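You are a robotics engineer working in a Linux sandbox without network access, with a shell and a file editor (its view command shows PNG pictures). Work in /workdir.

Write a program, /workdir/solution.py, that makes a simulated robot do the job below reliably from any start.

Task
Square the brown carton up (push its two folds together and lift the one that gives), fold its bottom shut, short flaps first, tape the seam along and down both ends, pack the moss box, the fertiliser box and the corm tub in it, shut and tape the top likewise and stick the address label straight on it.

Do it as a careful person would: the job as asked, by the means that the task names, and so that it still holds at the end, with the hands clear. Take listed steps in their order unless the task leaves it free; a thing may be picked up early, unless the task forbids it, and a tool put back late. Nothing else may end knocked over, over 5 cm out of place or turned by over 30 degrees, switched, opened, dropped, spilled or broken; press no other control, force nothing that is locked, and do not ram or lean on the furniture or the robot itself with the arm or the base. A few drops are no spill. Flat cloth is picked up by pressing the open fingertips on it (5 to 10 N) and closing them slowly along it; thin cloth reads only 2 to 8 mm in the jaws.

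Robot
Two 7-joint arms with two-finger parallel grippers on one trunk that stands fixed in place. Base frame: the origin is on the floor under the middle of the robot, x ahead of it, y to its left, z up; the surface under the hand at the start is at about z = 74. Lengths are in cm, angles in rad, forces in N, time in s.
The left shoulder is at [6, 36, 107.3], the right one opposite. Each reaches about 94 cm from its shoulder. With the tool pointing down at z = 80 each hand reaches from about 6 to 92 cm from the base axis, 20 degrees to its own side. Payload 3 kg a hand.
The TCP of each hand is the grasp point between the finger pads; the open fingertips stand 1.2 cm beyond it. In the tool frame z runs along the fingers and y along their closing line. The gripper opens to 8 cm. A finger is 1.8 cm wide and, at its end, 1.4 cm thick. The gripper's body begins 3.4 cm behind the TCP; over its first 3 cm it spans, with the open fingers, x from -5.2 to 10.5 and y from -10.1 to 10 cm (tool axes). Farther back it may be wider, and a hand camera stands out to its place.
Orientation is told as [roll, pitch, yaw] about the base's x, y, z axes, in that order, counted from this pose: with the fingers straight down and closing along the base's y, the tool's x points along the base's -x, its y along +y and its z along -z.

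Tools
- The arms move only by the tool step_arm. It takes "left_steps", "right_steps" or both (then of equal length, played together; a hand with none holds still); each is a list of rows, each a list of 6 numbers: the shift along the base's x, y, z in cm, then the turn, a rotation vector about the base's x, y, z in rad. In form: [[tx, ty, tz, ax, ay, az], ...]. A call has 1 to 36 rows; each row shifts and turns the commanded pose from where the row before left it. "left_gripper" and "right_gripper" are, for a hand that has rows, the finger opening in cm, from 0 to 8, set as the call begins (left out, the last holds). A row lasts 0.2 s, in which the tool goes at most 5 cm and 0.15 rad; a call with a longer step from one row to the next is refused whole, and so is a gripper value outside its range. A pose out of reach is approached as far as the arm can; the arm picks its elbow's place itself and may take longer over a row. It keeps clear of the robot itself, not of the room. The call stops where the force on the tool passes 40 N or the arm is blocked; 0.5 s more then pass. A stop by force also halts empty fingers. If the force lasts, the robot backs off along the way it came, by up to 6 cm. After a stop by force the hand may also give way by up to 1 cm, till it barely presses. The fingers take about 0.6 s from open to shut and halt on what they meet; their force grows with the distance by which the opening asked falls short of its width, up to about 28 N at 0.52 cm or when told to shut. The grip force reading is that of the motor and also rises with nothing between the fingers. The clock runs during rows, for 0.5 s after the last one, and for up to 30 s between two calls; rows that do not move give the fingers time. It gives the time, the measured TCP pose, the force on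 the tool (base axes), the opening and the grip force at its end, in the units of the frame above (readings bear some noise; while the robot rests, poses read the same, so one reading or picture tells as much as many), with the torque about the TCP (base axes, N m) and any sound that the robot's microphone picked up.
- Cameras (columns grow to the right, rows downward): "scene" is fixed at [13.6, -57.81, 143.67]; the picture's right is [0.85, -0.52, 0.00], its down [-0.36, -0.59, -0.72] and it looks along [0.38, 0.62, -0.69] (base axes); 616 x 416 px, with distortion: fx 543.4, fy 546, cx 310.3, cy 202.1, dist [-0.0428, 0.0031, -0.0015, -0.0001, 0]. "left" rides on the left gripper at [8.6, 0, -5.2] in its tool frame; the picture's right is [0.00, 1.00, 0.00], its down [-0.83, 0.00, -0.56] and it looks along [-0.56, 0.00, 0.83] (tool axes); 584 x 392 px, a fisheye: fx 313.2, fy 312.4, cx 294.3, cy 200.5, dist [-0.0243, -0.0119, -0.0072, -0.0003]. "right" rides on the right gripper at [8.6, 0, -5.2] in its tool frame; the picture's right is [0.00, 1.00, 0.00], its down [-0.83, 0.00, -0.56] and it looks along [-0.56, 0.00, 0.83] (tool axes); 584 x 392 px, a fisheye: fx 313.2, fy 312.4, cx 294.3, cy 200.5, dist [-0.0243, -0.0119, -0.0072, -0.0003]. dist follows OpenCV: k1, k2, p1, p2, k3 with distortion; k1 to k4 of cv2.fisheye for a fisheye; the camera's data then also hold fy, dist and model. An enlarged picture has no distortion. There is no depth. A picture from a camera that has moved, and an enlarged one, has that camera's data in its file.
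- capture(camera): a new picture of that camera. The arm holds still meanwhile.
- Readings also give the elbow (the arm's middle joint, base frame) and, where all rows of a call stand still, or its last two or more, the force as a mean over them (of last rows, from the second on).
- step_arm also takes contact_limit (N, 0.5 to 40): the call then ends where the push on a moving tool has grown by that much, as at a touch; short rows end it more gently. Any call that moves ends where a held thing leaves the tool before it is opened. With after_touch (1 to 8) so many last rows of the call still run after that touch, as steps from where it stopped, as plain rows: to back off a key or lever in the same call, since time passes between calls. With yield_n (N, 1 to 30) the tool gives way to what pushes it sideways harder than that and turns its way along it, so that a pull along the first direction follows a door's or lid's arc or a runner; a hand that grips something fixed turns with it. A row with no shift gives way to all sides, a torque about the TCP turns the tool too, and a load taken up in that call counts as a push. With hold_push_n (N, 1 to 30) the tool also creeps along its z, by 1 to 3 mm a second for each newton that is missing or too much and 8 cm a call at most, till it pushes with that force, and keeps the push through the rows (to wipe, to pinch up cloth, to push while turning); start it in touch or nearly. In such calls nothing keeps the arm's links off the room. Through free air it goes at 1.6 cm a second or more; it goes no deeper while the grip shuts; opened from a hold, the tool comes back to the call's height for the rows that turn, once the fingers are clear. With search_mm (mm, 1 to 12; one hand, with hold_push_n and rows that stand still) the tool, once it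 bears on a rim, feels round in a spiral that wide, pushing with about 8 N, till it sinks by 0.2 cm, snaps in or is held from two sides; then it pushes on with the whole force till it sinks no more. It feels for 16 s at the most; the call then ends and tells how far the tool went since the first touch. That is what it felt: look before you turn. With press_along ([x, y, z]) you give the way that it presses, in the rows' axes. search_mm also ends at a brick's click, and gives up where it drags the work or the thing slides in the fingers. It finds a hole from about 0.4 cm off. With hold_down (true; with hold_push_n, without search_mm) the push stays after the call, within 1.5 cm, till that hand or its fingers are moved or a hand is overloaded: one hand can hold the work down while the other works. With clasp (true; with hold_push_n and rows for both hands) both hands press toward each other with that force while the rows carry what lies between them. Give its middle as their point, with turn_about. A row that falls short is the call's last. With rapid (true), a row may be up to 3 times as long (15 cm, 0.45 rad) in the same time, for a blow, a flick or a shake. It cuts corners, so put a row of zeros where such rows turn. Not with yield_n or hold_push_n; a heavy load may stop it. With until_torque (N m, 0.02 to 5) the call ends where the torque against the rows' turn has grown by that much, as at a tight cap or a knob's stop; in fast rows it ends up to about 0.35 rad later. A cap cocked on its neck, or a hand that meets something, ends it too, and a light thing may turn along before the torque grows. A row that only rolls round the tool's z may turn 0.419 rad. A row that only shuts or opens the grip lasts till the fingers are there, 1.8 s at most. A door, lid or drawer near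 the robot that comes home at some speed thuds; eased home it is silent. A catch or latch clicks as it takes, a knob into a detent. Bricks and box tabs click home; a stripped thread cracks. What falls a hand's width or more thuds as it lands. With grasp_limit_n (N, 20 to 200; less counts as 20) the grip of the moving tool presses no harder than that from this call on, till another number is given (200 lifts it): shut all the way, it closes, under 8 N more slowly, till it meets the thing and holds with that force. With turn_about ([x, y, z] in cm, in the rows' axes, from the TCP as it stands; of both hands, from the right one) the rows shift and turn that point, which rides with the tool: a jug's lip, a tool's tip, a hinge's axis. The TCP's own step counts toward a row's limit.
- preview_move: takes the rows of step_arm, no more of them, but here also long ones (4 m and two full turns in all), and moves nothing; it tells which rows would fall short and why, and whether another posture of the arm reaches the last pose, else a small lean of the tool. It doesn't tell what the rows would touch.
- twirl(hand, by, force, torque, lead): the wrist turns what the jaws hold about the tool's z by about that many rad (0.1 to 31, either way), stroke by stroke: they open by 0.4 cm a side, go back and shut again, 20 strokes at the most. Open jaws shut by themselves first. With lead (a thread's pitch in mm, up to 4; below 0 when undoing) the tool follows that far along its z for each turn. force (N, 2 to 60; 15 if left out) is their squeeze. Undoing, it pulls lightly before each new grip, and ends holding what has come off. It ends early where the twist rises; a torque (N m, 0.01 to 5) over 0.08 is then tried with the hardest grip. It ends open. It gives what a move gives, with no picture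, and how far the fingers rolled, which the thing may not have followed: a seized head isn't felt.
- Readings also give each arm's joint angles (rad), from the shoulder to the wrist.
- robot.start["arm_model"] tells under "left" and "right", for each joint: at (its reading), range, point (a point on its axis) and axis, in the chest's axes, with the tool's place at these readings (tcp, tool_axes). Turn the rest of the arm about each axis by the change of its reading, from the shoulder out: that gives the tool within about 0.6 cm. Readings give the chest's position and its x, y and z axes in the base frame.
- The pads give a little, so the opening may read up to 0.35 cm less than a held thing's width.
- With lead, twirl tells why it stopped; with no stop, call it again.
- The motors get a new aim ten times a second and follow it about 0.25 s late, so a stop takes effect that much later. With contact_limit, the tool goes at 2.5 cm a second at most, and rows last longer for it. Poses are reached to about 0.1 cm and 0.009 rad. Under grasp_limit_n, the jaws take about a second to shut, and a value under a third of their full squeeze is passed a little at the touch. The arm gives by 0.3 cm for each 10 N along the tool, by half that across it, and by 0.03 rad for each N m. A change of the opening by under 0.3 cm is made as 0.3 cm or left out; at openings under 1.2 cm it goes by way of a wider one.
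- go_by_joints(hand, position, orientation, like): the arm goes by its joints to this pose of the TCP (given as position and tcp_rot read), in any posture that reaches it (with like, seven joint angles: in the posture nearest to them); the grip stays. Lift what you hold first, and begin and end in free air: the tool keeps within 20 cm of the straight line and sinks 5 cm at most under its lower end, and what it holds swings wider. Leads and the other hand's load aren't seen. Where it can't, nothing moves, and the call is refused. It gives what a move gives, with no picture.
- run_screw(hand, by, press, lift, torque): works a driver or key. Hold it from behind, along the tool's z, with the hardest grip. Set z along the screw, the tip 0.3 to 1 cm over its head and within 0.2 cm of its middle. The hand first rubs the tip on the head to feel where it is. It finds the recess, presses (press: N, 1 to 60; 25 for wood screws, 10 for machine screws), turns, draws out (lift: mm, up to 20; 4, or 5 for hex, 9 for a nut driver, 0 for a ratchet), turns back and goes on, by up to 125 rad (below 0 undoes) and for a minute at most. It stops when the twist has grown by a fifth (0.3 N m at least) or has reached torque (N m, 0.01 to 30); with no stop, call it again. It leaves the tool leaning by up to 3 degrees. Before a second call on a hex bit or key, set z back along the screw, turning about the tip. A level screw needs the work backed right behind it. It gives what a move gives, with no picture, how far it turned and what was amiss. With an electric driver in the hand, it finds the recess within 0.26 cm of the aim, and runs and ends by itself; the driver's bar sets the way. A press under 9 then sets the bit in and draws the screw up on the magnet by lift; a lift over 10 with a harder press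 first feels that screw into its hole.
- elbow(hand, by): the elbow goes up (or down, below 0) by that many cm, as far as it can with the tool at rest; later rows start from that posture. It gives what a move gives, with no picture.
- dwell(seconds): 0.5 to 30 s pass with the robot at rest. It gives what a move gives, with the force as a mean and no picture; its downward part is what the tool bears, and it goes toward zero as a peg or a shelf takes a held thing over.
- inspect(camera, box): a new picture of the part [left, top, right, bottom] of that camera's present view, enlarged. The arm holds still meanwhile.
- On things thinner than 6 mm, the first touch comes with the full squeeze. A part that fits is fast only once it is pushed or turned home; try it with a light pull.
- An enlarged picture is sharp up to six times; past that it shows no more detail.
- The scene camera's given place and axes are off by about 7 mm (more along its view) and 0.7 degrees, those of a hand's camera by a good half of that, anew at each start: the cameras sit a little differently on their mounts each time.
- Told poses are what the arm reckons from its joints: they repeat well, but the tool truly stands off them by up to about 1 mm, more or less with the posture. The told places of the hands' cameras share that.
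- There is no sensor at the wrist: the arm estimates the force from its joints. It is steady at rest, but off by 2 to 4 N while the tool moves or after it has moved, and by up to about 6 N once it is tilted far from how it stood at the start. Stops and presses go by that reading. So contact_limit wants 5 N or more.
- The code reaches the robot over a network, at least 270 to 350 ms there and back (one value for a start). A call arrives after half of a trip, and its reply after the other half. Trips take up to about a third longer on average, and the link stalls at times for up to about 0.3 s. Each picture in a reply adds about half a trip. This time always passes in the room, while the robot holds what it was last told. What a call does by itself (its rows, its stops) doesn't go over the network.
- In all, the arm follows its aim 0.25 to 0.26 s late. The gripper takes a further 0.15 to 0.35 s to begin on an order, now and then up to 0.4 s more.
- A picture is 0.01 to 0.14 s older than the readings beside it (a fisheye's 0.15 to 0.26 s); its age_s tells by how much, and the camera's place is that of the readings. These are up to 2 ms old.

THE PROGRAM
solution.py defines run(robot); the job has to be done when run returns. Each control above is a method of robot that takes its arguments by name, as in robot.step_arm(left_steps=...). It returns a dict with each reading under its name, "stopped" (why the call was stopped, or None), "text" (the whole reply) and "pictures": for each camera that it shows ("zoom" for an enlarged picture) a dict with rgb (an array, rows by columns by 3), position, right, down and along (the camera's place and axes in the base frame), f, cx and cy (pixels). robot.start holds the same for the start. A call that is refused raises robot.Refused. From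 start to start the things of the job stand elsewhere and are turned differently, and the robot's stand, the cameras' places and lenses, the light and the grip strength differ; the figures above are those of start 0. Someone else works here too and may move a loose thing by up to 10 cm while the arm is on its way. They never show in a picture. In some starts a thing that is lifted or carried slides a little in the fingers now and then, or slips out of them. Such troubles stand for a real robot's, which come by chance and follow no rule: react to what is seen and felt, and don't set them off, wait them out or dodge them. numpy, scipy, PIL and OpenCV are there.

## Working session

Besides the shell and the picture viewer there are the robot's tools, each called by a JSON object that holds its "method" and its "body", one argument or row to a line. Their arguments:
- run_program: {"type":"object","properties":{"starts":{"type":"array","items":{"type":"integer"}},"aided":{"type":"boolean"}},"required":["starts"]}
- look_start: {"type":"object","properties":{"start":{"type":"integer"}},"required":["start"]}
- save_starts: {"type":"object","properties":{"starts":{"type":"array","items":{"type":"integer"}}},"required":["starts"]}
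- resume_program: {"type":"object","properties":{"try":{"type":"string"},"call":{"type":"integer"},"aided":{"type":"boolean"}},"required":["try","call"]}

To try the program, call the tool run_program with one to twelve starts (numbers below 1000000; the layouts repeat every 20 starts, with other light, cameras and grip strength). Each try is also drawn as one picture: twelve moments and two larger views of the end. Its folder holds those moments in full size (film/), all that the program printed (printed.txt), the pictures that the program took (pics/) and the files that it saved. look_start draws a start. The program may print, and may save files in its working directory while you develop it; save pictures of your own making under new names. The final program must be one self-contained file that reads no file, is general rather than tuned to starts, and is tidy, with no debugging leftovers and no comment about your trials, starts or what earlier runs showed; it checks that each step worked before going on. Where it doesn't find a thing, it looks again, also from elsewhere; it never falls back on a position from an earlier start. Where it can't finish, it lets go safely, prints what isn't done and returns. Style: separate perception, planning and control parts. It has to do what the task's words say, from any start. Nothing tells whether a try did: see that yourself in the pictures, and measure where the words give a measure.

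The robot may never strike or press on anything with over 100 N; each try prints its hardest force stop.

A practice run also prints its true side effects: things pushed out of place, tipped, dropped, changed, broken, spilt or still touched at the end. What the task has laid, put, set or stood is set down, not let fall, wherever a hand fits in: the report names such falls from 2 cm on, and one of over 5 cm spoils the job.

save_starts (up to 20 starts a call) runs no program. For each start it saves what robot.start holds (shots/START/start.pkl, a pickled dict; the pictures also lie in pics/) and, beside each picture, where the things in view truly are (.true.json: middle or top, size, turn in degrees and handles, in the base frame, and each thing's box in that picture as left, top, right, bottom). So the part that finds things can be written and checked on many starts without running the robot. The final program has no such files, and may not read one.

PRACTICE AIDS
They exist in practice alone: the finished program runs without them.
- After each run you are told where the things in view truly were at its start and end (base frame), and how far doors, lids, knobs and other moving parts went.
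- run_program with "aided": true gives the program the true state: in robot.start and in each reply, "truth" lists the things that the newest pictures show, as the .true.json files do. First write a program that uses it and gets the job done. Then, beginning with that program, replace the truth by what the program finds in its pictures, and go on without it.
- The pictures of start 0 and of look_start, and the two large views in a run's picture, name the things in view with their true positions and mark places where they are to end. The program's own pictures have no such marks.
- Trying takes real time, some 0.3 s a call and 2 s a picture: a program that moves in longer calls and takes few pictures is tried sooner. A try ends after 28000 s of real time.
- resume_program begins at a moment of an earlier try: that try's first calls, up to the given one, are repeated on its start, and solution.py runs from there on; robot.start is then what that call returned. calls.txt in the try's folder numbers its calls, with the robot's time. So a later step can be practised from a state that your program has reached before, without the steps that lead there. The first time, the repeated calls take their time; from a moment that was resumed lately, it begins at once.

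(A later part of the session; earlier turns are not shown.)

```bash
cd /workdir; cat src/20_cameras.py src/22_things.py
```

```text
# ======================================================================================
# Perception: cameras and colours
# ======================================================================================

@dataclass
class Shot:
    """A picture from a hand's fisheye, the tool's pose and opening, and the outline of the other arm."""
    hand: str
    picture: dict
    tool: tuple
    opening: float
    partner: np.ndarray

    def camera(self, mount):
        """Place and axes of the lens; mount is its error (shift, rotation vector) in the tool's axes."""
        told = squared_up(np.column_stack([self.picture[key] for key in ("right", "down", "along")]))
        turn = Rotation.from_rotvec(self.tool[1] @ mount[3:]).as_matrix()
        return self.picture["position"] + self.tool[1] @ mount[:3], turn @ told

    def _bend(self, angle):
        k, square = self.picture["dist"], angle * angle
        return 1 + square * (k[0] + square * (k[1] + square * (k[2] + square * k[3])))

    def pixels(self, rays):
        """Pixels of directions given in the camera's axes."""
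        radius = np.hypot(rays[..., 0], rays[..., 1]) + 1e-9
        angle = np.minimum(np.arctan2(radius, rays[..., 2]), 1.25)
        scale, picture = angle * self._bend(angle) / radius, self.picture
        return np.stack([picture["f"] * rays[..., 0] * scale + picture["cx"],
                         picture["fy"] * rays[..., 1] * scale + picture["cy"]], -1)

    def rays(self, pixels):
        picture = self.picture
        a, b = (pixels[..., 0] - picture["cx"]) / picture["f"], (pixels[..., 1] - picture["cy"]) / picture["fy"]
        angle = radius = np.hypot(a, b) + 1e-9
        for _ in range(10):
            angle = radius / self._bend(np.minimum(angle, 1.25))
        return np.stack([a / radius * np.sin(angle), b / radius * np.sin(angle), np.cos(angle)], -1)

    def unhidden(self):
        """Mask of the pixels that show neither the robot nor the dark rim of the lens."""
        rows, columns = self.picture["rgb"].shape[:2]
        rays = self.rays(np.stack(np.meshgrid(np.arange(columns), np.arange(rows)), -1).astype(float))
        place, axes = self.camera(np.zeros(6))
        along_tool = rays @ axes.T @ self.tool[1]
        free = (rays[..., 2] > 0.58) & (along_tool[..., 2] > -0.21 * along_tool[..., 0])
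        own = placed(finger_balls(self.opening) + [0, 0, 0, 0.7], self.tool)
        for ball in np.vstack([own, self.partner + [0, 0, 0, 0.8]]):
            towards = (ball[:3] - place) @ axes
            distance = np.linalg.norm(towards)
            if distance > ball[3]:
                free &= rays @ towards < math.sqrt(distance ** 2 - ball[3] ** 2)
        return free


def matched_rays(shots):
    """(first shot, second shot, rays in the first, rays in the second) for the features they share."""
    finder, matcher = cv2.SIFT_create(contrastThreshold=0.015), cv2.BFMatcher()
    features = []
    for shot in shots:
        grey = cv2.cvtColor(shot.picture["rgb"], cv2.COLOR_RGB2GRAY)
        grey = cv2.normalize(grey, None, 0, 255, cv2.NORM_MINMAX)
        points, words = finder.detectAndCompute(grey, shot.unhidden().astype(np.uint8))
        features.append((shot.rays(np.array([p.pt for p in points]).reshape(-1, 2) - 0.25), words))
    pairs = []
    for i, (rays_i, words_i) in enumerate(features):
        for j, (rays_j, words_j) in enumerate(features[:i]):
            if min(len(rays_i), len(rays_j)) > 10:
                good = [a for a, b in matcher.knnMatch(words_i, words_j, k=2) if a.distance < 0.75 * b.distance]
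                pairs.append((i, j, rays_i[[m.queryIdx for m in good]], rays_j[[m.trainIdx for m in good]]))
    return pairs


def find_mounts(shots):
    """How each hand's camera truly sits, from the demand that matched rays meet."""
    def misses(mounts, pairs):
        cameras = [shot.camera(mounts.reshape(2, 6)[HANDS.index(shot.hand)]) for shot in shots]
        result = []
        for i, j, rays_i, rays_j in pairs:
            base = unit(cameras[j][0] - cameras[i][0])
            a, b = rays_i @ cameras[i][1].T, rays_j @ cameras[j][1].T
            normal_a, normal_b = np.cross(base, a), np.cross(base, b)
            spread = np.sqrt((normal_a ** 2).sum(1) + (normal_b ** 2).sum(1))
            result.append(313 * (normal_a * b).sum(1) / spread)
        return result

    usual = np.tile([0.3, 0.3, 0.3, 0.007, 0.007, 0.007], 2)
    mounts, pairs = np.zeros(12), matched_rays(shots)
    for gate in (12.0, 2.5):
        pairs = [(i, j, a[np.abs(miss) < gate], b[np.abs(miss) < gate])
                 for (i, j, a, b), miss in zip(pairs, misses(mounts, pairs))]
        weights = [min(1.0, math.sqrt(6 / max(len(a), 1))) for _, _, a, _ in pairs]

        def residuals(guess):
            softened = [w * miss / (1 + miss ** 2) ** 0.3 for w, miss in zip(weights, misses(guess, pairs))]
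            return np.concatenate(softened + [guess / usual])

        mounts = least_squares(residuals, mounts, x_scale=usual).x
    return dict(zip(HANDS, mounts.reshape(2, 6)))


def tints(rgb):
    """Warmth (grey to orange), redness (green to pink) and log brightness of each pixel."""
    r, g, b = np.moveaxis(np.log(cv2.GaussianBlur(rgb.astype(np.float32), (0, 0), 0.7) + 6), -1, 0)
    return np.dstack([0.55 * (r - g) - 0.835 * (b - g), 0.835 * (r - g) + 0.55 * (b - g), (r + g + b) / 3])


def between(value, low, high, soft):
    return np.minimum(value - low, high - value) / soft


# How surely a pixel shows each material (1 yes, -1 no), from its tints relative to the table's.
COLOURS = {
    "table": lambda w, r, light: [between(w, -0.075, 0.125, 0.03), between(r, -0.07, 0.06, 0.03), (light + 1) / 0.1],
    "card": lambda w, r, light: [(w - 0.14) / 0.08, between(r, -0.22, 0.1, 0.05)],
    "tape": lambda w, r, light: [(w - 0.42) / 0.08, between(r, -0.22, 0.1, 0.05)],
    "paper": lambda w, r, light: [(-0.075 - w) / 0.03, between(r, -0.12, 0.12, 0.03), (light + 0.4) / 0.1],
    "bright": lambda w, r, light: [(0.1 - w) / 0.05, between(r, -0.12, 0.12, 0.03), (light + 0.25) / 0.3],
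    "dark": lambda w, r, light: [(-0.1 - w) / 0.06, between(r, -0.2, 0.12, 0.05), (-0.45 - light) / 0.2],
    "green": lambda w, r, light: [(-0.24 - r) / 0.2, between(w, -0.45, 0.33, 0.1)],
    "yellow": lambda w, r, light: [(w - 0.38) / 0.3, (-0.17 - r) / 0.12, (w + 0.8 * r - 0.1) / 0.1],
    "purple": lambda w, r, light: [(-0.25 - w) / 0.2, (r - 0.3) / 0.25],
}


def table_tints(shots):
    """The commonest tint in the middle of the bench, as this camera shows it."""
    samples = []
    for shot in shots:
        place, axes = shot.camera(np.zeros(6))
        bench = np.stack(np.meshgrid(np.arange(35.0, 75), np.arange(-60.0, 25), TABLE), -1).reshape(-1, 3)
        u, v = shot.pixels((bench - place) @ axes).round().astype(int).T
        free = shot.unhidden()
        inside = (u >= 0) & (u < free.shape[1]) & (v >= 0) & (v < free.shape[0])
        u, v = u[inside], v[inside]
        samples.append(tints(shot.picture["rgb"])[v, u][free[v, u]])
    samples = np.vstack(samples)
    counts, edges = np.histogram(samples[:, 0], bins=150, range=(-0.5, 1.0))
    peak = edges[np.convolve(counts, np.ones(17), "same").argmax()]
    return np.median(samples[np.abs(samples[:, 0] - peak) < 0.09], axis=0)


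class View:
    """A shot with its camera truly placed and its colours taken relative to the table."""

    def __init__(self, shot, mount, table):
        self.shot = shot
        self.place, self.axes = shot.camera(mount)
        self.tints = tints(shot.picture["rgb"]) - table.astype(np.float32)
        self.free = shot.unhidden().astype(np.float32)
        plain = (np.abs(self.tints[..., :2] - [0.02, 0]) < [0.08, 0.05]).all(axis=2) & (self.free > 0)
        if plain.mean() > 0.03:
            self.tints[..., 2] -= np.median(self.tints[..., 2][plain])

    def sample(self, image, points):
        """The image's values where a grid of points appears; 0 outside the picture."""
        pixels = self.shot.pixels((points - self.place) @ self.axes).astype(np.float32)
        return cv2.remap(image, pixels[..., 0], pixels[..., 1], cv2.INTER_LINEAR)

    def evidence(self, colour):
        tests = COLOURS[colour](*np.moveaxis(self.tints, -1, 0))
        return np.clip(np.minimum.reduce(tests), -1, 1).astype(np.float32) * self.free

    def hide(self, boxes):
        """Leaves out the pixels in which these boxes are seen."""
        for box in boxes:
            corners = box.corners()
            rays = (np.vstack([corners, *[(corners + corner) / 2 for corner in corners]]) - self.place) @ self.axes
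            if rays[:, 2].min() > 0:
                cv2.fillConvexPoly(self.free, cv2.convexHull(self.shot.pixels(rays).astype(np.int32)), 0)


def colour_map(views, colour, points):
    """Mean evidence for a colour at a grid of points, over the views that show them."""
    total = sum(view.sample(view.evidence(colour), points) for view in views)
    return total / (sum(view.sample(view.free, points) for view in views) + 0.2)


def level_grid(xs, ys, z):
    return np.stack(np.broadcast_arrays(xs[:, None], ys[None, :], z), -1)


# ======================================================================================
# Perception: the things
# ======================================================================================

class Window:
    """An undistorted close-up of one view round a point, in which outlines are tried against a colour."""

    def __init__(self, view, colour, centre, reach, cell):
        self.place, self.cell = view.place, cell
        self.axes = axes_zy(centre - view.place, view.axes[:, 1])
        self.focal = np.linalg.norm(centre - view.place) / cell
        self.half = int(reach / cell)
        offsets = np.arange(-self.half, self.half + 1) / self.focal
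        points = self.place + level_grid(offsets, offsets, 1.0).transpose(1, 0, 2) @ self.axes.T
        self.evidence = view.sample(view.evidence(colour), points)
        self.free = view.sample(view.free, points)

    def draw(self, solids):
        mask = np.zeros(self.evidence.shape, np.uint8)
        for corners in solids:
            rays = (corners - self.place) @ self.axes
            pixels = rays[:, :2] / np.maximum(rays[:, 2:], 1.0) * self.focal + self.half
            cv2.fillConvexPoly(mask, cv2.convexHull((pixels * 16).astype(np.int32)), 1, shift=4)
        return mask

    def score(self, solids):
        mask = self.draw(solids)
        return cv2.mean(self.evidence, mask)[0] * cv2.countNonZero(mask) * self.cell ** 2

    def tally(self, solids):
        """Seen and rightly coloured area inside the outline, and the same for a band round it."""
        mask = self.draw(solids)
        band = cv2.dilate(mask, np.ones((3, 3), np.uint8), iterations=int(1.0 / self.cell)) > mask
        return vec(*[(layer * region).sum() for region in (mask, band) for layer in (self.free, self.evidence > 0)],
                   mask.sum())


def climb(score, start, steps, rounds):
    """Pattern search for the highest score; the steps are halved so many times."""
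    def explore(point, value, size):
        for change in np.diag(size)[size > 0]:
            for trial in (point + change, point - change):
                result = score(trial)
                if result > value:
                    point, value = trial, result
                    break
        return point, value

    best, top = np.array(start, float), score(np.array(start, float))
    for size in [np.array(steps, float) / 2 ** k for k in range(rounds)]:
        point, value = explore(best, top, size)
        while value > top + 1e-3:
            best, top, leap = point, value, 2 * point - best
            point, value = explore(leap, score(leap), size)
            if value <= top + 1e-3:
                point, value = explore(best, top, size)
    return best, top


def fit_outline(views, colour, guesses, reach, cover=0.7):
    """The thing, adjusted from the best guess so that its outline matches the colour; None if none does."""
    def windows(thing, cell):
        centre = np.vstack(thing.solids()).mean(axis=0)
        return [Window(view, colour, centre, reach, cell) for view in views]

    def refine(thing, frames, scale, rounds):
        def score(values):
            solids = thing.moved(values).solids()
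            return sum(frame.score(solids) for frame in frames)
        values, top = climb(score, thing.values(), scale * thing.steps(), rounds)
        return top, thing.moved(values)

    rough = [refine(guess, windows(guess, reach / 60), 1.0, 2) for guess in guesses]
    thing = max(rough, key=lambda result: result[0])[1]
    frames = windows(thing, reach / 220)
    thing = refine(thing, frames, 0.5, 5)[1]
    seen, right, band, spilt, whole = sum(frame.tally(thing.solids()) for frame in frames)
    return thing if seen > 0.4 * whole and right > cover * seen and spilt < 0.3 * band else None


def colour_spots(views, colour, z, size, near=None, within=40.0, count=2):
    """Middles (x, y) of the strongest patches of a colour at that height."""
    near = vec(55.0, -10.0) if near is None else near[:2]
    offsets = np.arange(-within - size, within + size, 0.5)
    xs, ys = near[0] + offsets, near[1] + offsets
    strength = cv2.GaussianBlur(colour_map(views, colour, level_grid(xs, ys, z)), (0, 0), size / 1.5)
    strength[np.maximum.outer(np.abs(offsets), np.abs(offsets)) > within] = -9
    spots = []
    for _ in range(count):
        i, j = np.unravel_index(strength.argmax(), strength.shape)
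        if strength[i, j] > -0.5:
            spots.append((xs[i], ys[j]))
        strength[np.hypot.outer(xs - xs[i], ys - ys[j]) < 1.5 * size] = -9
    return spots


def disc(centre, radius, axes=np.eye(3)):
    angles = np.arange(24) * math.pi / 12
    return centre + radius * np.c_[np.cos(angles), np.sin(angles)] @ axes[:, :2].T


@dataclass
class Thing:
    """Something that rests on the table at (x, y) with its first axis heading along yaw."""
    x: float
    y: float
    yaw: float

    @property
    def along(self):
        return heading(self.yaw)

    @property
    def side(self):
        return heading(self.yaw + 90)

    def at(self, along, side, z):
        return vec(self.x, self.y, z) + along * self.along + side * self.side

    def values(self):
        return vec(self.x, self.y, self.yaw)

    def steps(self):
        return vec(1.0, 1.0, 6.0)

    def moved(self, values):
        return replace(self, x=values[0], y=values[1], yaw=values[2])

    def solids(self):
        """Convex sets of points whose outline has the thing's colour."""
        return [box.corners() for box in self.boxes()]

    def boxes(self):
        raise NotImplementedError


class FlatCarton(Thing):
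    """The collapsed carton; its first axis runs from the left fold to the right one."""
    LENGTH, WIDTH = 33.2, 22.1

    def boxes(self):
        return [upright_box(self.x, self.y, self.yaw, self.LENGTH, self.WIDTH, 0.9)]


@dataclass
class Carton(Thing):
    """The opened carton, its first axis along the long walls.

    It lies on a long wall, stands on its flaps or stands on its shut end. For each end (the upper
    or near one first) it has the angles of the left, right, near and far flap: 0 is open, 90 shut.
    """
    stance: str = "lying"
    flaps: tuple = ((0, 0, 0, 0), (0, 0, 0, 0))
    skew: float = 0.0
    LONG, SHORT, HIGH, FLAP = 10.35, 6.85, 4.55, 6.5
    MIDDLE = {"lying": 80.85, "on flaps": 85.1, "upright": 78.7}

    @property
    def middle(self):
        return self.at(0, 0, self.MIDDLE[self.stance])

    def values(self):
        return vec(self.x, self.y, self.yaw, self.skew, *self.flaps[0])

    def steps(self):
        return vec(1.0, 1.0, 5.0, 4.0 * (self.stance != "upright"), *[12.0 * (a < 85) for a in self.flaps[0]])

    def moved(self, values):
        return replace(super().moved(values), skew=values[3], flaps=(tuple(values[4:]), self.flaps[1]))

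    def _panels(self):
        """The body's corners, then each open flap's, as (along, across, towards the first end)."""
        panels = [CORNERS * [self.LONG, self.SHORT, self.HIGH]]
        for end, angles in zip((1, -1), self.flaps):
            for (axis, sign), angle in zip(((0, -1), (0, 1), (1, -1), (1, 1)), angles):
                if angle < 85:
                    out, width = (self.LONG, self.SHORT - 0.5) if axis == 0 else (self.SHORT, self.LONG - 0.3)
                    hinge = self.HIGH - 0.35 * (axis == 0)
                    panel = np.array([[sign * (out - r * sin(angle)), w, end * (hinge + r * cos(angle))]
                                      for r in (0, self.FLAP) for w in (-width, width)])
                    panels.append(panel[:, [axis, 1 - axis, 2]])
        return panels

    def solids(self):
        second, third = (Z, -self.side) if self.stance == "lying" else (self.side, Z)
        axes = np.array([self.along, cos(self.skew) * second + sin(self.skew) * self.along, third])
        return [self.middle + panel @ axes for panel in self._panels()]

    def boxes(self):
        frame, boxes = yawed(self.yaw), []
        for corners in self.solids():
            local = corners @ frame
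            low, high = local.min(axis=0), local.max(axis=0)
            boxes.append(Box(frame @ (low + high) / 2, frame, (high - low) / 2))
        return boxes


class Gun(Thing):
    """The tape gun lying on its side, its first axis from the handle to the nose."""
    HUB = (3.72, 0.92)

    def solids(self):
        handle = upright_box(*self.at(-8.7, -1.72, 0)[:2], self.yaw, 12.4, 2.1, 2.9, floor=75.45)
        return [handle.corners(), disc(self.at(*self.HUB, 79.4), 3.65)]

    def boxes(self):
        parts = [(-8.7, -1.7, 12.8, 2.2, 4.5), (*self.HUB, 10.8, 4.6, 5.6), (*self.HUB, 4.6, 10.8, 5.6),
                 (*self.HUB, 8.4, 8.4, 5.8), (11.5, -4.0, 8.2, 4.4, 5.5)]
        return [upright_box(*self.at(u, v, 0)[:2], self.yaw, *size) for u, v, *size in parts]


class Feeder(Thing):
    """The label feeder, its first axis from the peel bar to the back."""

    def boxes(self):
        return [upright_box(self.x, self.y, self.yaw, 11.8, 12.0, 7.5)]


@dataclass
class Label(Thing):
    """The flat label, its first axis along its length."""
    z: float = 81.5
    LENGTH, WIDTH = 8.6, 5.6

    def boxes(self):
        return [upright_box(self.x, self.y, self.yaw, self.LENGTH, self.WIDTH, 0.0, floor=self.z)]


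@dataclass
class Article(Thing):
    """One of the goods; size is its length, width and height as it rests on the given floor."""
    name: str = ""
    size: tuple = ()
    floor: float = TABLE

    @property
    def top(self):
        return self.floor + self.size[2]

    @property
    def round(self):
        return self.name == "corm tub" and self.size[2] > self.size[0]

    def steps(self):
        return vec(0.6, 0.6, 0.0 if self.round else 10.0)

    def boxes(self):
        return [upright_box(self.x, self.y, self.yaw, *self.size, floor=self.floor)]

    def solids(self):
        if self.name != "corm tub":
            return super().solids()
        if self.round:
            return [np.vstack([disc(self.at(0, 0, self.top - d), 2.55) for d in (0, 1.1)])]
        axes = np.column_stack([self.side, Z])
        return [np.vstack([disc(self.at(2.6 - d, 0, self.floor + 2.55), 2.55, axes) for d in (0, 1.1)])]


# Colour and the ways of resting (the usual one first) of the goods, in the order of packing.
GOODS = {
    "moss box": ("green", [(9.5, 4.5, 4.0), (9.5, 4.0, 4.5), (4.5, 4.0, 9.5)]),
    "fertiliser box": ("yellow", [(7.0, 4.0, 3.0), (7.0, 3.0, 4.0), (4.0, 3.0, 7.0)]),
    "corm tub": ("purple", [(5.1, 5.1, 5.15), (5.15, 5.1, 5.1)]),
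}


def best_views(views, point, count=3):
    """The views that show the point most centrally and from nearest by."""
    def badness(view):
        ray = (point - view.place) @ view.axes
        around = point + 4 * level_grid(vec(-1, 0, 1), vec(-1, 0, 1), 0.0)
        return np.linalg.norm(ray) ** 2 / max(ray[2], 1.0) + 60 * (1 - view.sample(view.free, around).mean())
    return sorted(views, key=badness)[:count]


def find_thing(views, colour, z, size, guesses_at, reach, cover=0.7, **where):
    """Tries the guesses at each patch of the colour in turn."""
    for x, y in colour_spots(views, colour, z, size, **where):
        found = fit_outline(best_views(views, vec(x, y, z)), colour, guesses_at(x, y), reach, cover)
        if found:
            return found
    return None


def find_flat_carton(views):
    flat = find_thing(views, "card", TABLE + 0.7, 16, lambda x, y: [
        FlatCarton(x, y, yaw) for yaw in range(-150, 0, 45)], 28, within=25.0)
    return flat and replace(flat, yaw=wrap(flat.yaw + 80, 180) - 80)


def find_gun(views, near=None):
    """The roll with its green hub marks the gun; the handle then gives its heading."""
    where = dict(near=vec(58, -45), within=25.0) if near is None else dict(near=near.at(*Gun.HUB, 0), within=16.0)
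    for x, y in colour_spots(views, "green", 79.4, 6, count=4, **where):
        if colour_map(views, "tape", disc(vec(x, y, 79.2), 4.7)[None]).mean() > 0:
            guesses = [Gun(*Gun(x, y, yaw).at(*-vec(*Gun.HUB), 0)[:2], yaw) for yaw in range(-180, 180, 15)]
            found = fit_outline(best_views(views, vec(x - 5, y, 78)), "green", guesses, 20)
            if found:
                return replace(found, yaw=wrap(found.yaw))
    return None


def find_feeder(views):
    feeder = find_thing(views, "dark", TABLE + 5, 10, lambda x, y: [Feeder(x, y, yaw) for yaw in (-15, 15)], 14,
                        cover=0.55, near=vec(65, 12), within=20.0, count=3)
    return feeder and replace(feeder, yaw=wrap(feeder.yaw, 90))


def find_article(views, name, floor=TABLE, any_way=False, **where):
    colour, sizes = GOODS[name]

    def guesses(x, y):
        ways = [Article(x, y, 0.0, name, size, floor) for size in (sizes if any_way else sizes[:1])]
        return [replace(way, yaw=yaw) for way in ways
                for yaw in ([0] if way.round else range(0, 360 if name == "corm tub" else 180, 45))]
    return find_thing(views, colour, floor + sizes[0][2] - 0.7, 4, guesses, 9, count=4, **where)


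@dataclass
class Bench:
    """The table's outline and what stands round the work place."""
    outline: np.ndarray
    surroundings: list

    def inside(self, points):
        """How far points (..., 2 or 3) lie within the table's edge."""
        edges = np.roll(self.outline, -1, axis=0) - self.outline
        inward = np.c_[-edges[:, 1], edges[:, 0]] / np.linalg.norm(edges, axis=1)[:, None]
        return (points[..., :2] @ inward.T - (self.outline * inward).sum(axis=1)).min(axis=-1)


def find_bench(views, gun, feeder):
    """Maps the bare table, the foot of the leaflet behind the work place and the things right of the gun."""
    xs, ys = np.arange(15.0, 100, 0.5), np.arange(-85.0, 50, 0.5)
    grid = level_grid(xs, ys, TABLE)
    votes = sum((view.sample(view.evidence("table"), grid) > 0).astype(int) for view in views)
    bare = (votes >= 2) | (colour_map(views, "table", grid) > -0.2) & (votes > 0)
    bare = cv2.morphologyEx(bare.astype(np.uint8), cv2.MORPH_OPEN, np.ones((5, 5), np.uint8))
    _, labels, stats, _ = cv2.connectedComponentsWithStats(bare)
    large = np.flatnonzero(stats[1:, cv2.CC_STAT_AREA] > 0.05 * stats[1:, cv2.CC_STAT_AREA].max()) + 1
    outline = cv2.convexHull(grid[np.isin(labels, large)][:, :2].astype(np.float32))[:, 0].astype(float)

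    paper = cv2.blur(colour_map(views, "paper", grid), (3, 3)) > 0
    paper[xs < gun.x + 8] = False
    columns = np.flatnonzero((ys > gun.y + 15) & (ys < feeder.y - 12) & paper.any(axis=0))
    if len(columns) < 20:
        return None
    foot_x, foot_y = xs[paper[:, columns].argmax(axis=0)] - 0.5, ys[columns]
    foot = max((Thing(x, foot_y.mean(), yaw) for yaw in np.arange(-20.0, 21) for x in np.unique(foot_x)),
               key=lambda line: (np.abs((np.c_[foot_x - line.x, foot_y - line.y] @ line.along[:2])) < 0.7).sum())
    lean = yawed(foot.yaw) @ rotation(Y, 36)
    leaflet = Box(foot.at(0, 0, TABLE) + lean @ vec(15, 0, 16.5), lean, vec(15, 90, 16.5))

    gun_side = min(box.corners()[:, 1].min() for box in gun.boxes())
    strip = (np.abs(grid[..., 0] - gun.x + 6) < 12) & (grid[..., 1] < min(gun_side - 1, gun.y - 11))
    taken = np.sort(grid[strip & (votes == 0) & (Bench(outline, []).inside(grid) > 2)][:, 1])
    edge = max(taken[-10] if len(taken) > 10 else -99, gun.y - 15)
    return Bench(outline, [leaflet, upright_box(gun.x, edge - 30, 0, 120, 60, 19)])
```

```bash
cd /workdir; cat src/30_arms.py src/32_strokes.py
```

```text
# ======================================================================================
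# Planning: the arms
# ======================================================================================

PALM_BALLS = np.array(
    row_of_balls((0, -8.2, -5.6), (0, 8.2, -5.6), 2.1, 9)
    + row_of_balls((0, -7.1, -8), (0, 7.1, -8), 3.1, 7)
    + row_of_balls((0, 0, -21.7), (0, 0, -13.7), 4.8, 3)
    + [[9.3, 0, -6.3, 2.3], [5.5, 0, -7.5, 1.2], [-3.5, 0, -7.4, 2.6]])


def finger_balls(opening):
    return np.array([ball for side in (-1, 1) for ball in (
        [0, side * (opening / 2 + 0.7), 0.2, 1.1], [0, side * (opening / 2 + 2.0), -2.2, 1.5])])


def placed(balls, pose):
    return np.c_[pose[0] + balls[:, :3] @ pose[1].T, balls[:, 3]]


class Arm:
    """Kinematics and outline (as balls) of one arm, from the joint axes that the robot reports."""

    def __init__(self, model, chest, chest_axes):
        frame = np.array(chest_axes, float).T
        self.zero = np.array(model["at"])
        self.low, self.high = np.array(model["range"]).T
        self.points = np.array(model["point"]) @ frame.T + chest
        self.axes = np.array([unit(frame @ axis) for axis in model["axis"]])
        self.tcp = frame @ np.array(model["tcp"]) + chest
        self.tool = squared_up(frame @ np.array(model["tool_axes"]).T)
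        self.cross = np.array([[[0, -z, y], [z, 0, -x], [-y, x, 0]] for x, y, z in self.axes])
        self.cross2 = self.cross @ self.cross
        shoulder, elbow, wrist, pitch = self.points[0], self.points[3], self.points[4], self.axes[5]
        fore = self.axes[4] * np.sign(self.axes[4] @ (wrist - elbow))
        links = [
            (1, row_of_balls(shoulder, self.points[2], 6, 6)),
            (2, row_of_balls(elbow - 5 * self.axes[3], elbow + 5 * self.axes[3], 6, 3)),
            (3, row_of_balls(wrist - 38.4 * fore, wrist - 22.4 * fore, 5.8, 4)),
            (4, row_of_balls(wrist - 20 * fore + 4 * pitch, wrist + 8.5 * pitch, 3.8, 6)),
            (4, row_of_balls(wrist, wrist + 6 * pitch, 5.3, 2)),
            (5, row_of_balls(wrist, self.tcp - 20.7 * self.tool[:, 2], 5.2, 3))]
        self.link_of_ball = np.array([link for link, balls in links for _ in balls])
        self.link_balls = np.array([ball for _, balls in links for ball in balls])
        self.pedestal = np.array(row_of_balls(shoulder - 28 * Z, shoulder, 8, 5))

    def _links(self, q):
        change = np.asarray(q) - self.zero
        turns = np.eye(3) + np.sin(change)[:, None, None] * self.cross
        turns += (1 - np.cos(change))[:, None, None] * self.cross2
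        rotations, shifts = np.zeros((7, 3, 3)), np.zeros((7, 3))
        r, t = np.eye(3), np.zeros(3)
        for i in range(7):
            pivot = r @ self.points[i] + t
            r = r @ turns[i]
            t = pivot - r @ self.points[i]
            rotations[i], shifts[i] = r, t
        return rotations, shifts

    def pose(self, q):
        r, t = self._links(q)
        return r[6] @ self.tcp + t[6], r[6] @ self.tool

    def balls(self, q, tool_balls):
        r, t = self._links(q)
        link = self.link_of_ball
        centres = np.einsum("nij,nj->ni", r[link], self.link_balls[:, :3]) + t[link]
        tool = placed(tool_balls, (r[6] @ self.tcp + t[6], r[6] @ self.tool))
        return np.vstack([np.c_[centres, self.link_balls[:, 3]], tool])

    def room(self, q):
        """How far the nearest joint is from its limit, in rad."""
        return float(np.minimum(q - self.low, self.high - q).min())

    def solve(self, pose, q, steps=40):
        """Joint angles near q for the pose, kept off the joint limits; None if there are none."""
        q = np.array(q, float)
        middle, half = (self.low + self.high) / 2, (self.high - self.low) / 2
        for step in range(steps + 1):
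            r, t = self._links(q)
            tcp = r[6] @ self.tcp + t[6]
            error = np.r_[(pose[0] - tcp) / 30, turn_between(r[6] @ self.tool, pose[1])]
            if step == steps or (step > 3 and np.linalg.norm(error) < 1e-3):
                break
            axes = np.einsum("nij,nj->ni", r, self.axes)
            levers = tcp - np.einsum("nij,nj->ni", r, self.points) - t
            jacobian = np.vstack([np.cross(axes, levers).T / 30, axes.T])
            used = (q - middle) / half
            weighted = jacobian / (1 + 20 * used ** 8)
            inverse = weighted.T @ np.linalg.inv(weighted @ jacobian.T + 1e-4 * np.eye(6))
            drift = -0.08 * used ** 5 * (step < steps - 6)
            change = inverse @ (error - jacobian @ drift) + drift
            q += change * min(1.0, 0.4 / (np.abs(change).max() + 1e-9))
            q = np.clip(q, self.low + 0.05, self.high - 0.05)
        return q if np.linalg.norm(error) < 0.005 else None


class Planner:
    """Finds postures and collision-free joint paths among boxes and the other arm."""

    def __init__(self, start):
        self.arms = {hand: Arm(start["arm_model"][hand], vec(*start["chest position"]), start["chest axes"])
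                     for hand in HANDS}
        self.pedestals = np.vstack([arm.pedestal for arm in self.arms.values()])
        self.boxes = {}
        self.load = {hand: np.zeros((0, 4)) for hand in HANDS}
        self.opening = {hand: 8.0 for hand in HANDS}
        self.random = np.random.default_rng(0)

    def tool_balls(self, hand):
        return np.vstack([PALM_BALLS, finger_balls(self.opening[hand]), self.load[hand]])

    def balls(self, hand, q):
        return self.arms[hand].balls(q, self.tool_balls(hand))

    def body_gap(self, balls, partner):
        """Spare distance of an arm from itself, the pedestals and the other arm."""
        gaps = [gap_between(balls[24:], balls[:9]) - 1, gap_between(balls[24:40], balls[9:17]),
                gap_between(balls[43:], balls[9:19]), gap_between(balls[12:], self.pedestals) - 2]
        if partner is not None:
            gaps.append(gap_between(balls, partner) - 2)
        return min(gaps)

    def gap(self, hand, q, partner):
        balls = self.balls(hand, q)
        over_table = (balls[:, 2] - balls[:, 3]).min() - TABLE
        return min(self.body_gap(balls, partner), over_table, float(gap_to_boxes(balls[9:], self.boxes.values())))

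    def follow(self, hand, poses, seed, partner):
        """Joint angles at the first pose, and how comfortably the arm then follows the rest."""
        arm, first, merit = self.arms[hand], None, 9.0
        q = seed
        for pose in poses:
            before, q = q, arm.solve(pose, q)
            if q is None or (first is not None and np.abs(q - before).max() > 1.3):
                return None, -99.0
            balls = self.balls(hand, q)
            around = float(gap_to_boxes(balls[9:24], self.boxes.values()))
            over_table = (balls[:24, 2] - balls[:24, 3]).min() - TABLE
            merit = min(merit, 12 * arm.room(q) - 1, self.body_gap(balls, partner), around - 1, over_table - 1)
            first = q if first is None else first
        return first, merit

    def postures(self, hand, poses, seeds, partner):
        """Postures for starting on the poses, the best first; the given seeds are preferred."""
        arm, found = self.arms[hand], []
        for rank in range(len(seeds) + 24):
            if rank < len(seeds):
                seed, bonus = seeds[rank], 1.0
            else:
                seed, bonus = seeds[0] + self.random.normal(0, 0.15 + 0.04 * rank, 7), 0.0
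            q, merit = self.follow(hand, poses, np.clip(seed, arm.low + 0.1, arm.high - 0.1), partner)
            if q is not None and merit > -2:
                found.append((min(merit, 3.0) + bonus - 0.3 * np.linalg.norm(q - seeds[0]), rank, q))
                if merit > 2:
                    break
        return [q for _, _, q in sorted(found, key=lambda item: item[:2], reverse=True)]

    def route(self, hand, start, goal, partner, margin=4.0):
        """Corners of a joint path that keeps the margin wherever its two ends allow it."""
        arm = self.arms[hand]
        start_gap, goal_gap = self.gap(hand, start, partner), self.gap(hand, goal, partner)

        def free(a, b):
            count = int(np.abs(b - a).max() / 0.06) + 2
            for k in self.random.permutation(count):
                q = a + (b - a) * k / (count - 1)
                needed = min(margin, start_gap - 0.3 + 4 * np.abs(q - start).max(),
                             goal_gap - 0.3 + 4 * np.abs(q - goal).max())
                if self.gap(hand, q, partner) < needed:
                    return False
            return True

        if free(start, goal):
            return [start, goal]
        vias = [start + (goal - start) * self.random.uniform(0, 1)
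                + self.random.normal(0, self.random.uniform(0.1, 0.8), 7) for _ in range(600)]
        vias = [np.clip(q, arm.low + 0.2, arm.high - 0.2) for q in vias]
        vias.sort(key=lambda q: np.linalg.norm(q - start) + np.linalg.norm(q - goal))
        heads, tails = [], []
        for q in vias:
            if self.gap(hand, q, partner) < margin:
                continue
            from_start, to_goal = free(start, q), free(q, goal)
            if from_start and to_goal:
                return [start, q, goal]
            if from_start:
                heads.append(q)
                for tail in tails[:5]:
                    if free(q, tail):
                        return [start, q, tail, goal]
            if to_goal:
                tails.append(q)
                for head in heads[:5]:
                    if free(head, q):
                        return [start, head, q, goal]
        return None

    def legs(self, hand, start, goal):
        """Splits a straight joint move into legs on which the tool stays near its chord."""
        track = np.array([self.arms[hand].pose(q)[0] for q in np.linspace(start, goal, 9)])
        swing = np.linalg.norm(track - np.linspace(track[0], track[-1], 9), axis=1).max()
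        if swing < 12 and track[:, 2].min() > min(track[0, 2], track[-1, 2]) - 3:
            return [goal]
        middle = (start + goal) / 2
        return self.legs(hand, start, middle) + self.legs(hand, middle, goal)


def view_pose(eye, target, down):
    """Tool pose that puts the hand's camera at the eye, looking at the target."""
    tool = squared_up(axes_zy(target - eye, down) @ LENS_AXES.T)
    return eye - tool @ LENS, tool


# ======================================================================================
# Planning: the strokes of the job
# ======================================================================================

# Joint angles that suit each kind of stroke; the planner starts its search from them.
POSTURE = {
    "overhead": (0.0, 0.0, 0.0, 2.2, 0.0, 1.0, 0.0),
    "flat left": (0.5, 0.2, 0.2, 2.1, 0.0, 1.2, -0.9),
    "flat right": (0.1, 0.0, 0.0, 2.3, 0.0, 1.0, -1.5),
    "end left": (0.3, 0.4, 0.3, 2.2, 1.6, 0.7, 0.7),
    "end right": (0.3, 0.5, -0.6, 2.3, 1.3, 1.4, 0.4),
    "near side": (1.0, 0.1, 0.3, 2.4, -1.4, 1.0, -0.8),
    "far side": (0.2, 0.3, 0.0, 1.8, 0.0, 1.5, -3.0),
    "stand up": (1.1, 0.3, 0.3, 2.3, -1.6, 1.1, -0.5),
    "hold shut": (1.7, 1.3, -1.1, 1.5, 0.6, 1.1, 1.7),
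    "tape": (-0.1, 0.7, 0.5, 1.2, 0.4, 2.4, 0.2),
    "clasp left": (0.3, 0.5, 0.3, 2.3, 2.2, 1.2, -0.9),
    "clasp right": (0.1, 0.5, -0.5, 2.4, 1.4, 1.8, -0.8),
    "spread left": (1.0, 0.1, 0.3, 2.4, -1.0, 1.0, 0.0),
    "pack, camera left": (0.5, 0.4, 0.3, 1.8, -0.1, 1.3, -0.8),
    "pack, camera right": (0.8, 0.4, 0.1, 1.8, -0.1, 1.3, 1.8),
    "take label": (0.3, 0.4, 0.1, 2.3, -2.3, 0.5, -2.1),
    "lay label": (0.8, 0.5, 0.0, 2.0, 1.6, 0.6, -0.6),
    "press label": (0.3, 0.5, -0.6, 2.3, 1.3, 1.4, -2.7),
}
TIP, EDGE, CARD = 1.2, 0.85, 0.35


def leaning(point, inward, tilt, edge=0.0, camera_up=True):
    """Fingers tilted from the vertical towards inward, with their upper (+) or lower (-) tip edge at the point."""
    fingers, up = sin(tilt) * inward - cos(tilt) * Z, cos(tilt) * inward + sin(tilt) * Z
    return point - TIP * fingers - edge * up, axes_zx(fingers, up if camera_up else -up)


def inwards(thing):
    """The ways towards the middle for the left hand and the right hand."""
    return thing.along, -thing.along


def blend(first, second, part):
    start = first.values()[:3]
    x, y, yaw = start + part * (second.values()[:3] - start)
    return replace(first, x=x, y=y, yaw=yaw)


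def drag_pair(flat, height):
    """Both hands' fingertips so far above the flat carton."""
    return [leaning(flat.at(along, 0, TABLE + top + height), -flat.along, 0) for along, top in ((-9, 0.9), (11, 1.1))]


def fold_stop(flat, along, tilt=4.0, height=0.25):
    """The left fingertips against the left fold, which has moved on by along."""
    return leaning(flat.at(along - 16.5, 0, TABLE + 0.2 + height), flat.along, tilt, EDGE, camera_up=False)


def fold_lift(flat, along, height):
    """The right fingertips in the right fold, measured from where the left fold lay."""
    return leaning(flat.at(along - 16.5, 0, TABLE + 0.2 + height), -flat.along, 4, EDGE)


def opening_pairs(flat, span):
    """The left fold is pushed along the table while the right one is lifted, so that the walls rise."""
    stages = [(2, 1.4, 4, 0.25), (8, 1.4, 4, 0.25), (12, 1.4, 4, 0.25), (20, 1.1, 4, 0.25), (30, 0.8, 4, 0.35),
              (40, 0.7, 10, 0.7), (50, 0.5, 17, 0.9), (60, 0.3, 23, 1.05), (70, 0.2, 27, 1.15), (79, 0.1, 27, 1.15)]
    return [(fold_stop(flat, 12.9 - 13 * cos(angle) + squeeze / 2, tilt, height),
             fold_lift(flat, span - squeeze / 2, 0.45 + 13 * sin(angle))) for angle, squeeze, tilt, height in stages]


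def wall_arc(flat, span, angle, press=0.0):
    """The right fingertips on the upper right fold as the walls swing to this angle."""
    return fold_lift(flat, span - 13 * cos(79) + 13 * cos(angle), 0.45 + 13 * sin(angle) - press)


def squared(flat):
    return Carton(*flat.at(4.1, 0, 0)[:2], flat.yaw)


def stand_pose(lying, standing, part, lift=0.0):
    """The left hand on the near flap of the left wall, part of the way from lying to standing."""
    now, angle = blend(lying, standing, part), 90 * part
    foot = Carton.MIDDLE[standing.stance] - TABLE + 0.1
    middle = now.at(0, 0, TABLE + Carton.SHORT * cos(angle) + foot * sin(angle) + lift)
    turn = rotation(-now.along, angle)
    tool = rotation(-now.along, angle - 60) @ axes_zy(-Z, now.along)
    return middle + turn @ (-10.17 * now.along - 9.7 * now.side + 2 * Z), tool


def clasp_pair(standing, lying, part, half_width, lift=0.0):
    """Both hands on the short walls, part of the way from standing on the flaps to lying."""
    now, angle = blend(standing, lying, part), 90 * part
    middle = now.at(0, 0, TABLE + 11.05 * cos(angle) + Carton.SHORT * sin(angle) + lift)
    point = middle + rotation(-now.along, angle) @ (2.5 * Z - 4 * now.side)
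    pair = []
    for inward in inwards(now):
        tool = rotation(-now.along, angle - 60) @ leaning(point, inward, 83)[1]
        pair.append((point - half_width * inward - tool @ vec(EDGE, 0, TIP), tool))
    return pair


def flap_pose(hinge, inward, angle, radius, tilt, camera_up=True):
    """Fingertips that roll on a flap's outer face without sliding; their lower edge bears at the radius."""
    along, face = sin(angle) * inward + cos(angle) * Z, sin(angle) * Z - cos(angle) * inward
    if angle > 90 - tilt:
        return leaning(hinge + radius * along + CARD * face, inward, tilt, -EDGE, camera_up)
    if angle >= -tilt:
        return leaning(hinge + (radius + 2 * EDGE) * along + CARD * face, inward, tilt, EDGE, camera_up)
    rim = leaning(hinge + Carton.FLAP * along + CARD * face, inward, tilt, EDGE, camera_up)
    return backed(rim, radius + 2 * EDGE - Carton.FLAP)


def short_flap_pair(carton, angle, radius, tilt, limits=(180, 180)):
    return [flap_pose(carton.middle + 4.2 * Z - 10 * inward, inward, min(angle, limit), radius, tilt)
            for inward, limit in zip(inwards(carton), limits)]


def short_flap_holder(carton, height, back=3.0):
    """The open right hand with one finger over each short flap."""
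    return leaning(carton.middle + (4.55 + height) * Z + back * carton.side, -carton.side, 18, -EDGE, camera_up=False)


def near_flap_pose(carton, angle, radius=3.9):
    tilt = np.interp(angle, [45, 94], [70, 64])
    return flap_pose(carton.middle + 4.55 * Z - 6.5 * carton.side, carton.side, angle, radius, tilt)


def far_flap_pose(carton, angle):
    hinge = carton.middle + 4.55 * Z + 6.5 * carton.side - 3 * carton.along
    return flap_pose(hinge, -carton.side, angle, 3.3, np.interp(angle, [-57, 0], [5, 20]), camera_up=False)


def spread_pair(carton, angle, lift=0.0):
    """Both hands hooked inside the long flaps."""
    pair = []
    for inward in (carton.side, -carton.side):
        along, face = sin(angle) * inward + cos(angle) * Z, cos(angle) * inward - sin(angle) * Z
        point = carton.middle + (4.55 + lift) * Z - 6.5 * inward + 5 * along + 0.2 * face
        pair.append(leaning(point, inward, np.interp(angle, [-80, 0, 22], [0, 28, 30]), -EDGE, camera_up=False))
    return pair


def seam_point(carton, along, height, side=0.0):
    return carton.middle + (4.8 + height) * Z + along * carton.along + side * carton.side


def seam_holder(carton, height, tilt=52.0, side=0.0):
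    """The open left hand with one finger on each long flap, aslant so that the gun can pass."""
    return leaning(seam_point(carton, 5, height, side), yawed(35) @ carton.side, tilt, -EDGE, camera_up=False)


def end_holder(carton, height, along=-7.5):
    """The open left hand astride the laid tape."""
    return leaning(seam_point(carton, along, height), carton.along, 48, -EDGE)


# The gun is gripped next to its roll, with the hand tilted so that the handle rests against the camera.
GUN_GRIP, GUN_TILT = vec(-4.2, -1.72, 0.0), 17.0
GUN_AXES = np.column_stack([(-cos(GUN_TILT), 0, sin(GUN_TILT)), Y, (-sin(GUN_TILT), 0, -cos(GUN_TILT))])
ROLLER = GUN_AXES @ vec(18.35, -3.28, 0.0)
GUN_BALLS = placed(np.array(
    row_of_balls((-14, -1.7, 0), (-3, -1.7, 0), 1.6, 6) + row_of_balls((14.2, -5, -1.7), (14.2, -5, 1.7), 1.3, 3)
    + row_of_balls((-2, -2, -1.3), (12, -3.5, -1.3), 1.6, 7)
    + [np.r_[point, 2.9] for point in disc(vec(*Gun.HUB, 0), 3)[::3]]), (-GUN_AXES @ GUN_GRIP, GUN_AXES))

# The roller's way as (along, height over the top, the gun's lean): up the left wall, along the seam, down the right wall.
TAPE_START = [(-15, 7, 21), (-14, -3.6, 21), (-12.3, -3.6, 21)]
TAPE_UP = [(-10.38, -3.6, 21), (-10.38, 0, 21)]
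TAPE_CORNER = [(-10.7, 0.5, 21), (-10.5, 0.95, 21), (-9.8, 0.95, 21), (-5.5, 0.95, 21)]
TAPE_ALONG = [(6, 0.95, 21)]
TAPE_DOWN = [(8, 1.0, 35), (9.5, 1.05, 50), (10.3, 1.05, 60), (11, 0.7, 66), (11.3, 0, 70), (11.2, -1, 70),
             (11.15, -4.8, 70)]
TAPE_CUT = [(11.45, -4.8, lean) for lean in (55, 45, 38, 33, 29, 25)]
TAPE_AWAY = [(13, -4.8, 30), (16, -3, 25), (17, 6, 25)]


def gun_grip(gun, height=0.0):
    return gun.at(*GUN_GRIP[:2], 76.9 + height), yawed(gun.yaw) @ GUN_AXES.T


def tape_poses(carton, stations):
    poses = []
    for along, height, lean in stations:
        nose = -cos(lean) * Z - sin(lean) * carton.along
        roll = sin(lean) * Z - cos(lean) * carton.along
        tool = np.column_stack([nose, roll, np.cross(nose, roll)]) @ GUN_AXES.T
        poses.append((seam_point(carton, along, height) - tool @ ROLLER, tool))
    return poses


def pack_pose(carton, along, z):
    """The hand over the carton's long axis, its camera over the other half."""
    return carton.at(along, 0, z), axes_zx(-Z, -np.sign(along) * carton.along)


def label_grip(label):
    """The jaws, tilted to clear the table, round the end of the label that juts from the feeder."""
    fingers = cos(40) * label.along - sin(40) * Z
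    return label.at(-1.43, 0, label.z + 0.4) - (1.35 + TIP) * fingers, axes_zx(fingers, -label.side)


def label_spot(carton):
    """Where the label is to lie: on the near half of the top, along the seam."""
    x, y, z = seam_point(carton, 0, 0, -3.2)
    return Label(x, y, carton.yaw, z)


def label_lay(spot, height=0.0):
    """The held label slants down so that its free third lies on the spot."""
    fingers = cos(46) * spot.along - sin(46) * Z
    return spot.at(1.43, 0, spot.z + height) - 5.1 * fingers, axes_zx(fingers, -spot.side)


def label_press(spot, along, height, tilt=42.0):
    return leaning(spot.at(along, 0, spot.z + height), -spot.along, tilt, -EDGE, camera_up=False)
```

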